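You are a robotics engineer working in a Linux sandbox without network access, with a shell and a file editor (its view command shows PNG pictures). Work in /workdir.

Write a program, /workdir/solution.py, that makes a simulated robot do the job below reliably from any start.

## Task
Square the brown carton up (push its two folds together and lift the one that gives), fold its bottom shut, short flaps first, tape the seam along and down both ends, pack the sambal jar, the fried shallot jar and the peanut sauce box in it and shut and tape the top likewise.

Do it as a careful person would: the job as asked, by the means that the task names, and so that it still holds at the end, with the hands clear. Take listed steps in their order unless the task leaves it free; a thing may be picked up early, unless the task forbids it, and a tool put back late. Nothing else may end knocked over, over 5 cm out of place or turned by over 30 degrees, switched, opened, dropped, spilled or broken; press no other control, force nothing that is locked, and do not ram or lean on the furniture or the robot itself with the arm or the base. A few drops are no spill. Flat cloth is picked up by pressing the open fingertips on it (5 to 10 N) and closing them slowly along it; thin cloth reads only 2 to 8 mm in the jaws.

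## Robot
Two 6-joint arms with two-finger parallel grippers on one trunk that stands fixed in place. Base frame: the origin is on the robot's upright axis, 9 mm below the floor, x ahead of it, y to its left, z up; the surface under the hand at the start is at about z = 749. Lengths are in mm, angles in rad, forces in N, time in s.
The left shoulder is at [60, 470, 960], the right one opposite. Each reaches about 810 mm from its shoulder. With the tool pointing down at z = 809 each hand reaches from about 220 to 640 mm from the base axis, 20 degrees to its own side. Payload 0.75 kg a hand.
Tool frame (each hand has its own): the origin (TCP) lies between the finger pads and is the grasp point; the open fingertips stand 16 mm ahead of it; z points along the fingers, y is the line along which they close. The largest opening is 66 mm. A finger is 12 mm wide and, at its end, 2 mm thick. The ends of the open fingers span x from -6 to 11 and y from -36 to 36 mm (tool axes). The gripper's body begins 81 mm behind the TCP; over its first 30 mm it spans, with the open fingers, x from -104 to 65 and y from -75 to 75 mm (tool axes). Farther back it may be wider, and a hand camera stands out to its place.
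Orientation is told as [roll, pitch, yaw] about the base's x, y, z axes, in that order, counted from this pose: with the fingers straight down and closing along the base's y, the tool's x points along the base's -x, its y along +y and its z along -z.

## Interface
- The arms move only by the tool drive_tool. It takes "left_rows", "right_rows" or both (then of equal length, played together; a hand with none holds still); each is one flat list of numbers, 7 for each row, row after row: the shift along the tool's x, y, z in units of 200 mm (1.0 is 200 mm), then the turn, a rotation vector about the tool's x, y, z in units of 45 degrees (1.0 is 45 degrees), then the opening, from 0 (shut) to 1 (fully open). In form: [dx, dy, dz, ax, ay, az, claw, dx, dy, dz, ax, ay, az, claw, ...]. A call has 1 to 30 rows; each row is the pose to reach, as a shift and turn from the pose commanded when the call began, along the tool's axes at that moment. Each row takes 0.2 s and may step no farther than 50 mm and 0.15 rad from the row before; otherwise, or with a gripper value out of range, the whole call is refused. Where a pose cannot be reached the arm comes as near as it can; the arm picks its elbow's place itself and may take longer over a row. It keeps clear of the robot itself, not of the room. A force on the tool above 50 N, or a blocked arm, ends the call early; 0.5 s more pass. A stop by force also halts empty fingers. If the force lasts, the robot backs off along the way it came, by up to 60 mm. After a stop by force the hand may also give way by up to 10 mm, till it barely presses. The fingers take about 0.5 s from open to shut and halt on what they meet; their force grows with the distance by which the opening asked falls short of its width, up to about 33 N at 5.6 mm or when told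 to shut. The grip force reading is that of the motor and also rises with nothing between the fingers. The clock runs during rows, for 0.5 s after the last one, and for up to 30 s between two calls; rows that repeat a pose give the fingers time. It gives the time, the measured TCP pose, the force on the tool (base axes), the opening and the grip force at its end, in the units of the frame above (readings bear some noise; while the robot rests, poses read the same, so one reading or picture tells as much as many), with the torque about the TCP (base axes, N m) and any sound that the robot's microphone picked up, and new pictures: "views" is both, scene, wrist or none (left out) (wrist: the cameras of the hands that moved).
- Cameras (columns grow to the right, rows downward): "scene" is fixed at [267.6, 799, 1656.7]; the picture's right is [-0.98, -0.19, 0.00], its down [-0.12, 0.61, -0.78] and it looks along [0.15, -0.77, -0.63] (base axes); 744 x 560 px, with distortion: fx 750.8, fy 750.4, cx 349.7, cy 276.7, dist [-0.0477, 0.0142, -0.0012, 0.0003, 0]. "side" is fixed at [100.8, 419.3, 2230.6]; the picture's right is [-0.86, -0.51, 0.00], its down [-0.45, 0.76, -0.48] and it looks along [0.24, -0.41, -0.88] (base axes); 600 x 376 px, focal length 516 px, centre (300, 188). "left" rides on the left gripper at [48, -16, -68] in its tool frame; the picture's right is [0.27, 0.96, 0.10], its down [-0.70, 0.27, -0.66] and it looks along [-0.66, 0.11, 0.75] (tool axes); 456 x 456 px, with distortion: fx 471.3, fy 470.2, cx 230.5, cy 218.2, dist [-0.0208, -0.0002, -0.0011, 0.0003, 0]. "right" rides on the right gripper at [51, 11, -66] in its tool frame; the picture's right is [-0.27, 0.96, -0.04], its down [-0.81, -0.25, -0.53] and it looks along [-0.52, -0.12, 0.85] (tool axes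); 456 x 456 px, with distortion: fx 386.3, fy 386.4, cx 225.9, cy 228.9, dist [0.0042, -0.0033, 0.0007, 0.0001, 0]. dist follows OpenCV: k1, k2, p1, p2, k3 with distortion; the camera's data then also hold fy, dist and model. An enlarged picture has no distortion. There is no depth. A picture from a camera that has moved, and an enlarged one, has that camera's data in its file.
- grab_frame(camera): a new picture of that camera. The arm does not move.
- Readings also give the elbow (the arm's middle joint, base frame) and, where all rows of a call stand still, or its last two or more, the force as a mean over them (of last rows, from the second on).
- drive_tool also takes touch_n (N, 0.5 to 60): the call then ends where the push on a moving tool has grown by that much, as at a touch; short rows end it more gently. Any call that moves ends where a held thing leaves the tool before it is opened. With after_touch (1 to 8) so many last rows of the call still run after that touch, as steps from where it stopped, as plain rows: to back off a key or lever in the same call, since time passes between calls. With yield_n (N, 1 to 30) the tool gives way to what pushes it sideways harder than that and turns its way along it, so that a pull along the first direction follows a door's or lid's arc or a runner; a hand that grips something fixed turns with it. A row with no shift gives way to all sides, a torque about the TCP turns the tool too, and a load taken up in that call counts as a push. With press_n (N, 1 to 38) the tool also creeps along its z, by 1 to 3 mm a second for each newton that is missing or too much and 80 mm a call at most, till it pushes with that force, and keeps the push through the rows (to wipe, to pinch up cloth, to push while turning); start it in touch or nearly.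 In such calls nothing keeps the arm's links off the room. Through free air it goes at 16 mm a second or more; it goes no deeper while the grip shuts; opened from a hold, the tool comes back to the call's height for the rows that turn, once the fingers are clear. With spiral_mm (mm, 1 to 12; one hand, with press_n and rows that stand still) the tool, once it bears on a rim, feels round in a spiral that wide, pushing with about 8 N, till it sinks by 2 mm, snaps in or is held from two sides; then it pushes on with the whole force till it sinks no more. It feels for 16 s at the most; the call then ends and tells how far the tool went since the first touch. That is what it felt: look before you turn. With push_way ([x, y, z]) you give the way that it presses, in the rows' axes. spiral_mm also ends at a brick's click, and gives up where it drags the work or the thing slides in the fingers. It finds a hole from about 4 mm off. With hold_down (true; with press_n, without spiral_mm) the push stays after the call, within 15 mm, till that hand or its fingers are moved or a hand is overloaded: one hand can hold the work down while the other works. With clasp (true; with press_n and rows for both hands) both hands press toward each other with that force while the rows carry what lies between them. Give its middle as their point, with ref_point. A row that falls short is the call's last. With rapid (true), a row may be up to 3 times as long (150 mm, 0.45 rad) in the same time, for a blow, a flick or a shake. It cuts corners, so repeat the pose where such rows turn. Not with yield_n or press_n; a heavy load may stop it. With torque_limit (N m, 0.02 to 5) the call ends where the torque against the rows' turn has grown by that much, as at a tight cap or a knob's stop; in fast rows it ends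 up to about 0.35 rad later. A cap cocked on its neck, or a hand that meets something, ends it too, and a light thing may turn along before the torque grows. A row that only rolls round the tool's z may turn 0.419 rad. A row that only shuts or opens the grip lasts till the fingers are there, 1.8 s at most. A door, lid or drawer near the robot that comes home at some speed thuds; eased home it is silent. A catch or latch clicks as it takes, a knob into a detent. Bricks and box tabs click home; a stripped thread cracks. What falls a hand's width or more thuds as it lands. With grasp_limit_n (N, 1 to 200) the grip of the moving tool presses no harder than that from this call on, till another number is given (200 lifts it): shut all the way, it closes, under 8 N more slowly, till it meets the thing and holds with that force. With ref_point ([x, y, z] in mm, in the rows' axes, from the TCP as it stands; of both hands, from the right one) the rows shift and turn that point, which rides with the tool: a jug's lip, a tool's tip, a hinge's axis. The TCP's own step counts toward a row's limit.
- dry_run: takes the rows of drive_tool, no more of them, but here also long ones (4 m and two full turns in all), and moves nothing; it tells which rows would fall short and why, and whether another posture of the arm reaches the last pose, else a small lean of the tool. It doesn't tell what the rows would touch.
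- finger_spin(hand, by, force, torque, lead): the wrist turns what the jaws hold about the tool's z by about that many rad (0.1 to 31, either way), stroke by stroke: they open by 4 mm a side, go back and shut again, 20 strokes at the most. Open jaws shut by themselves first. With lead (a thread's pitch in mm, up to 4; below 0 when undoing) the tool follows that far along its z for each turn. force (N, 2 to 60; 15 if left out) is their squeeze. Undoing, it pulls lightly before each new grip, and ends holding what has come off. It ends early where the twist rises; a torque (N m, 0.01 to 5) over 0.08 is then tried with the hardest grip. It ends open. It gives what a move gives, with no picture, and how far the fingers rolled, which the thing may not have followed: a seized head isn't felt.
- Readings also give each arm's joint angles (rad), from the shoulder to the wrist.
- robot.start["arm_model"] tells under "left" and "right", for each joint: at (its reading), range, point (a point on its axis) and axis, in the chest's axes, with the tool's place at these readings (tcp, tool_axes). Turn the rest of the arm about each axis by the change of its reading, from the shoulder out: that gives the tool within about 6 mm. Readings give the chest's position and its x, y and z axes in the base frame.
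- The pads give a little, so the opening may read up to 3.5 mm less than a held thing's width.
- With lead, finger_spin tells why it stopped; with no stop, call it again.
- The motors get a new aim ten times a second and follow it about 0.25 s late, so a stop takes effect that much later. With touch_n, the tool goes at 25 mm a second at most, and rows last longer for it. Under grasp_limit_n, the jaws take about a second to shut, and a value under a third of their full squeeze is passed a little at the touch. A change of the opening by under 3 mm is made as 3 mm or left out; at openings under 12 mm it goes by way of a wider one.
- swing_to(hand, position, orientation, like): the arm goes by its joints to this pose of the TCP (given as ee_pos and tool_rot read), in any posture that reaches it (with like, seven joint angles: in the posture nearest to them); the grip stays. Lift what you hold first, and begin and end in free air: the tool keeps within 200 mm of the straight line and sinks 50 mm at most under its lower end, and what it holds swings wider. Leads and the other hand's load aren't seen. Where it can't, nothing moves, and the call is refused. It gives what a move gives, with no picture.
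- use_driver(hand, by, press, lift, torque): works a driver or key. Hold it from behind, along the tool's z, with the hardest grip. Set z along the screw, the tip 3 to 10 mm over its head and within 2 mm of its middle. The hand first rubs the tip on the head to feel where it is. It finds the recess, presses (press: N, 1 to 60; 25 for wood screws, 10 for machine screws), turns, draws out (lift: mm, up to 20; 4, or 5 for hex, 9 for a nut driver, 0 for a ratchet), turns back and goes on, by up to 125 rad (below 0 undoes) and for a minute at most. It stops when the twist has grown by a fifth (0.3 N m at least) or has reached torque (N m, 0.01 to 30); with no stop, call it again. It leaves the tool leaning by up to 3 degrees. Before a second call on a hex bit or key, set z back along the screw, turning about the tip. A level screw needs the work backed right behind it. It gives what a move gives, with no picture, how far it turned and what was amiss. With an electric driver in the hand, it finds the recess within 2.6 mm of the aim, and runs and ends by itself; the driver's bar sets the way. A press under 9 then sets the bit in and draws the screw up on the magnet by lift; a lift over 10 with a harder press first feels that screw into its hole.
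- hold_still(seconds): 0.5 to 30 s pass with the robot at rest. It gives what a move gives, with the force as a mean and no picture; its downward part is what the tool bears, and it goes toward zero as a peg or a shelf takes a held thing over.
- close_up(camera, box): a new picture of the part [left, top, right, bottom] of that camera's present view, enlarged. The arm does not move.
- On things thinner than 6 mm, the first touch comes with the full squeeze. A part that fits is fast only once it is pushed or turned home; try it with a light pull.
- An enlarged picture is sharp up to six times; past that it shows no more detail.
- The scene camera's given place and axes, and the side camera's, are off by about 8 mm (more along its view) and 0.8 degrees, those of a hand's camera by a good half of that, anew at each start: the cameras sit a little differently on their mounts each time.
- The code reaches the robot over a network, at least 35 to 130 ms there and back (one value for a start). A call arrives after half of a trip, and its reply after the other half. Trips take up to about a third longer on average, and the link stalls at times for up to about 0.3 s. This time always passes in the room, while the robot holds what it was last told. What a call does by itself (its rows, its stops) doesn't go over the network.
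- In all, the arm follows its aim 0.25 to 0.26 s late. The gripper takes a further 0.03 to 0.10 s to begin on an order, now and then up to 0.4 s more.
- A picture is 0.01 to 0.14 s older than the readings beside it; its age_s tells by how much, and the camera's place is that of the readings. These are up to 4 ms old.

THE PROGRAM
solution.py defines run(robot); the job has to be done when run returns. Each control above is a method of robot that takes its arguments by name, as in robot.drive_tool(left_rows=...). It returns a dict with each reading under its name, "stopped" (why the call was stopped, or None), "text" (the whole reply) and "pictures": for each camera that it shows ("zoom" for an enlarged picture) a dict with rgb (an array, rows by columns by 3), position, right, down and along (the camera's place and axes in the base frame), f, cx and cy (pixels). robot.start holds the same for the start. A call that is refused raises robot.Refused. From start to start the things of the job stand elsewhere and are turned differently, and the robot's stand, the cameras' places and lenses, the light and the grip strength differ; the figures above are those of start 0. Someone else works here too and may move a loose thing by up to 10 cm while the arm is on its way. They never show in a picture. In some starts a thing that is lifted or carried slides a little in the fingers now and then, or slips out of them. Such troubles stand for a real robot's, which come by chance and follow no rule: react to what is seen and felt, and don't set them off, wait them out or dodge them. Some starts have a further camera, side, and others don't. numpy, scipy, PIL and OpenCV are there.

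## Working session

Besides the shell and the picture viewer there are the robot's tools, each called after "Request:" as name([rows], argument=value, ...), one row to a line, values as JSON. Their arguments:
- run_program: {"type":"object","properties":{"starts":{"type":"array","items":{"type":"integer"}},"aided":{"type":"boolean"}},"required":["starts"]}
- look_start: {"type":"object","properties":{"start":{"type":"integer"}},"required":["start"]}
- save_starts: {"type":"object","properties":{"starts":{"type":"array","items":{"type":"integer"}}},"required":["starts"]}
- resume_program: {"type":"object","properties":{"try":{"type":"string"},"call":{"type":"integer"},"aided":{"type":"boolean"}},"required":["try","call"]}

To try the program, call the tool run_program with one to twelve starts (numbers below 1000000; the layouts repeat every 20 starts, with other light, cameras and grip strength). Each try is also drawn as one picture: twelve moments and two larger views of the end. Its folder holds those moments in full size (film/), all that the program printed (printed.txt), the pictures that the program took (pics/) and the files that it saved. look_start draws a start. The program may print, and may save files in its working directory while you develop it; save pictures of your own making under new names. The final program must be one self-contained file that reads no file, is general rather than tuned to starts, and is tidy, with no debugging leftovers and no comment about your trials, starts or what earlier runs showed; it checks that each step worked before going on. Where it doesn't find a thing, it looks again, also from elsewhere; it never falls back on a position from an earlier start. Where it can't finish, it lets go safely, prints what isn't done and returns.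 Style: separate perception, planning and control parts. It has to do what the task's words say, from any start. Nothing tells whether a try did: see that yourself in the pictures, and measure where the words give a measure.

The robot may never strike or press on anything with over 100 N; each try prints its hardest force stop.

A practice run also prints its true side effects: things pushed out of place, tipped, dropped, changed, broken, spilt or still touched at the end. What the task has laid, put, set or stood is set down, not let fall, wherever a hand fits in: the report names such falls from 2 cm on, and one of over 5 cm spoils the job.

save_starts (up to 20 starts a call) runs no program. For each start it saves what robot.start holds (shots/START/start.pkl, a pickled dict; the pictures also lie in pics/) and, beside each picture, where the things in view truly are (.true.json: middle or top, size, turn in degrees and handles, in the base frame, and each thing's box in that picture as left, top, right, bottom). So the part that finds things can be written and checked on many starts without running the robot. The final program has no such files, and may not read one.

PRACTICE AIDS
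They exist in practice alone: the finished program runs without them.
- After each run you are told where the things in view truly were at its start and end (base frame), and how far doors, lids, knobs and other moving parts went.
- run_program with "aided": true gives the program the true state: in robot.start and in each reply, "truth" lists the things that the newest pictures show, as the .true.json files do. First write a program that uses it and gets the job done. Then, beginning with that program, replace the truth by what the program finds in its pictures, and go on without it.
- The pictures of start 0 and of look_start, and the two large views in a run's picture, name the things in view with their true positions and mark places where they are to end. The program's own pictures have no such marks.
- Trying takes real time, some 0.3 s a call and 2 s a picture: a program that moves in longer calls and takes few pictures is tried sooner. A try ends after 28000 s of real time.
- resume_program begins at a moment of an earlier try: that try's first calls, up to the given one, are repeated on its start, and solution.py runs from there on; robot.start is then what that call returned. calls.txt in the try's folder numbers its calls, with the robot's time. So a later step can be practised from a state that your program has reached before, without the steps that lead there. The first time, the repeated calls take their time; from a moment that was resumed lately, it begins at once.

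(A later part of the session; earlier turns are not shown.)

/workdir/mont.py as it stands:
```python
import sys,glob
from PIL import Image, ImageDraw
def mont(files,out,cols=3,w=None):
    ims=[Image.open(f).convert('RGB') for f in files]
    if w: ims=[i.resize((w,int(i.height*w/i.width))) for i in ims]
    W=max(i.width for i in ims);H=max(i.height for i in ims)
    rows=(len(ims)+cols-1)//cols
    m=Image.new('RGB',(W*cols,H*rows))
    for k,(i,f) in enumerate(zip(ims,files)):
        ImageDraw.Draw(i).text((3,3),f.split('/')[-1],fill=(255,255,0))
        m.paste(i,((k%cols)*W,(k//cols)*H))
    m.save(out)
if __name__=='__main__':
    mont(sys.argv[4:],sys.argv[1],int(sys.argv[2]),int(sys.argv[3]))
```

View /workdir/tmp/v.png

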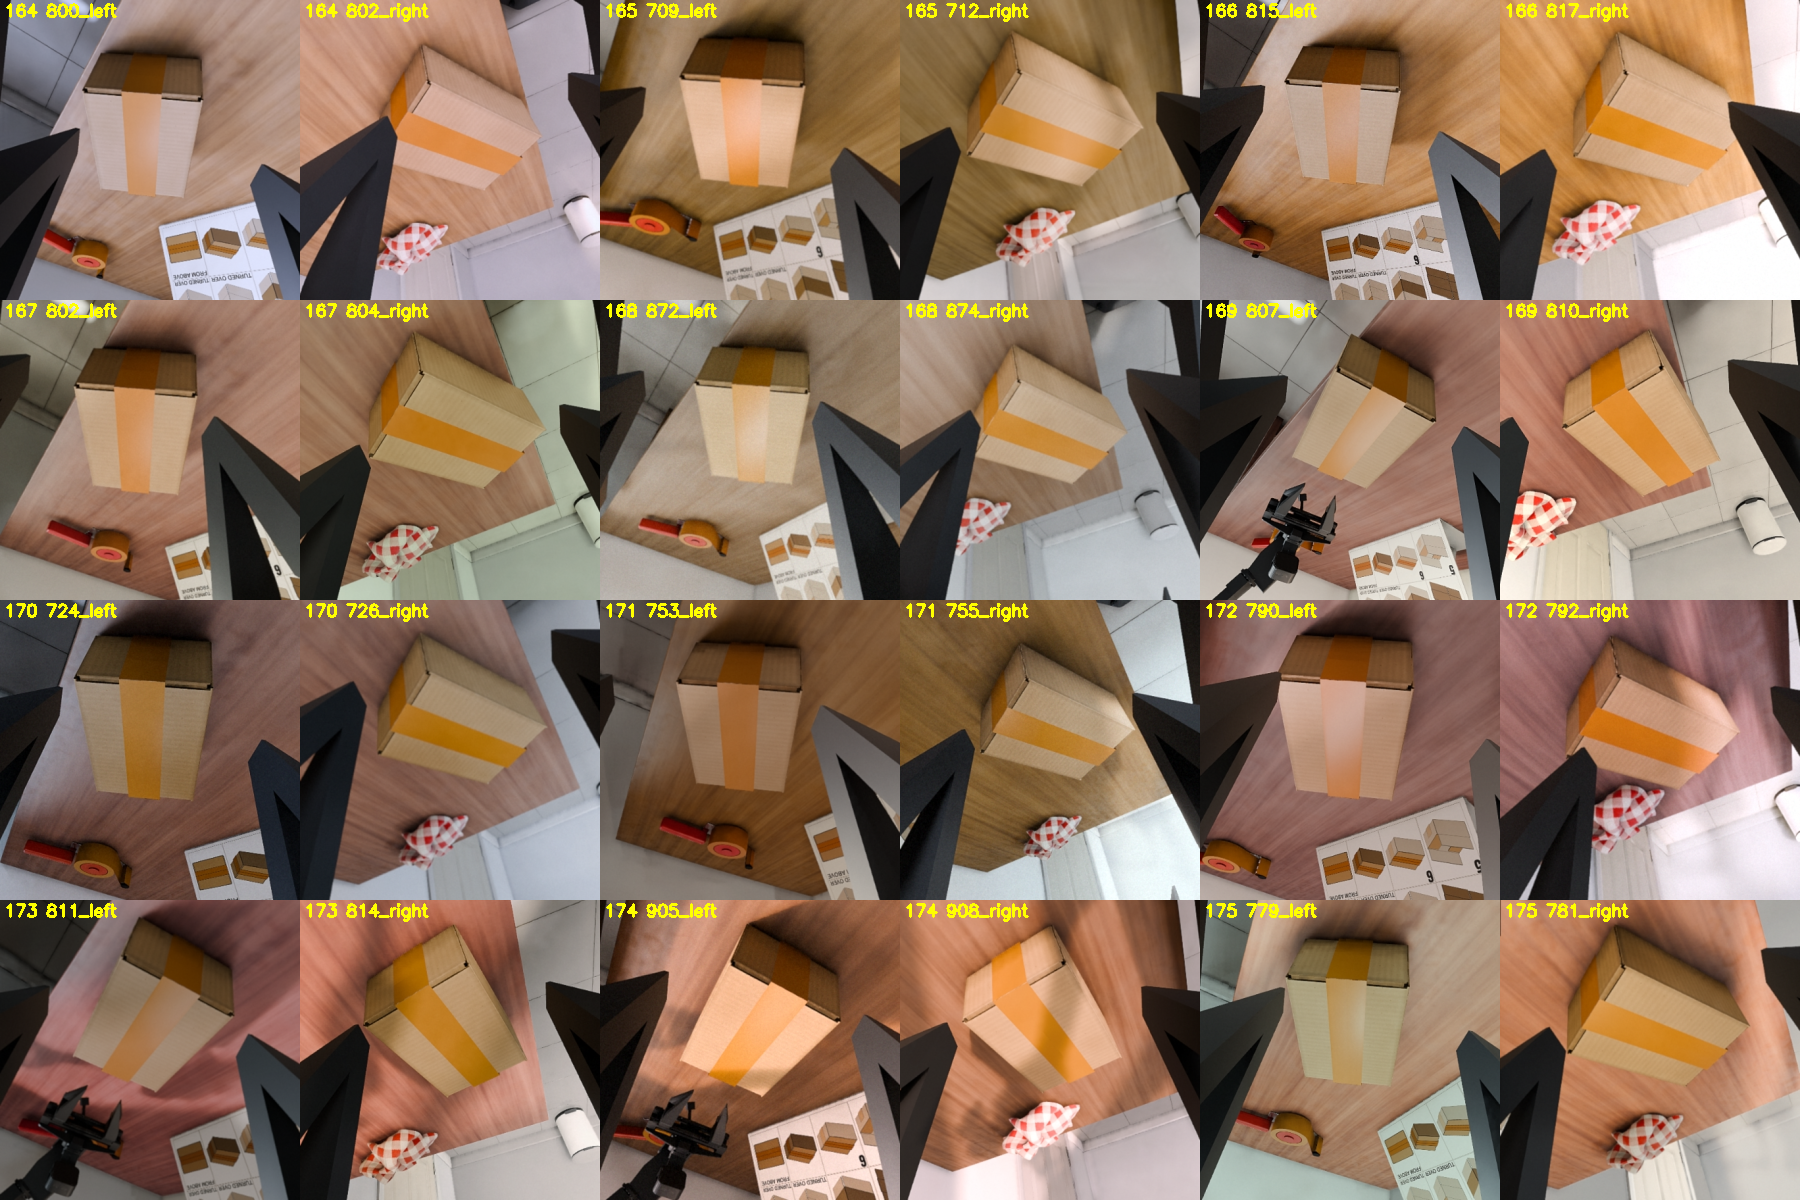

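View /workdir/tmp/v2.png

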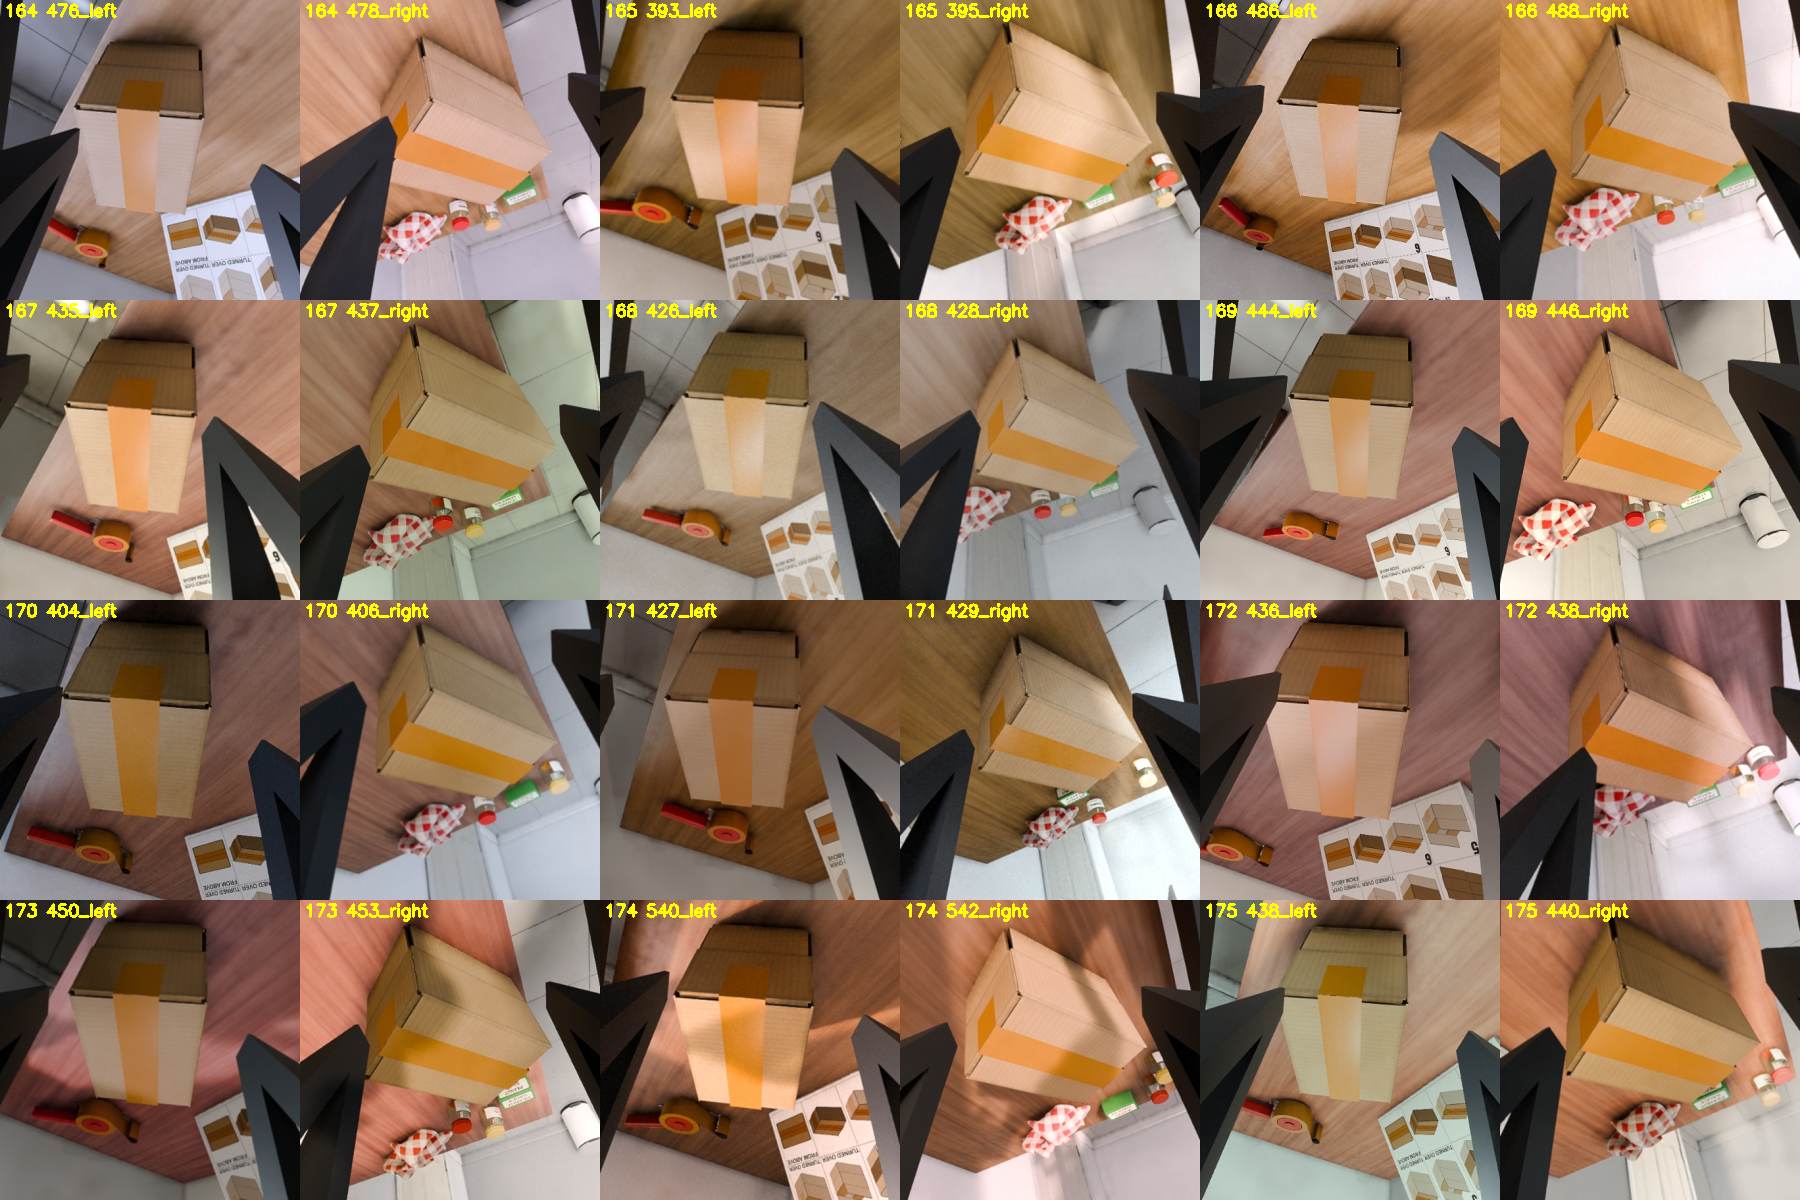

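```bash
cd /workdir && A=runs/092_start174/pics; B=runs/092_start175/pics; python3 mont.py tmp/w.png 3 420 $A/635_left.png $A/651_left.png $A/661_left.png $B/101_left.png $B/125_left.png $B/137_left.png
```

```text
(no output)
```

View /workdir/tmp/w.png

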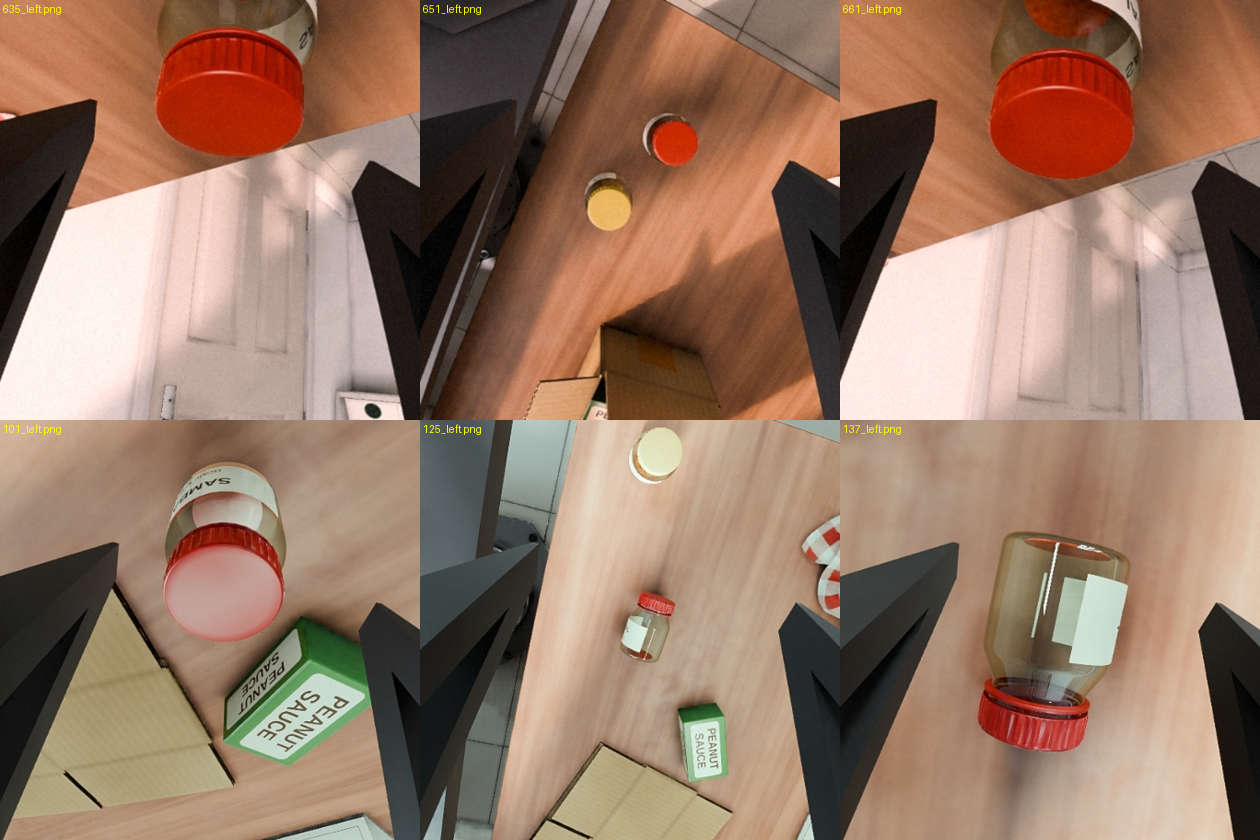

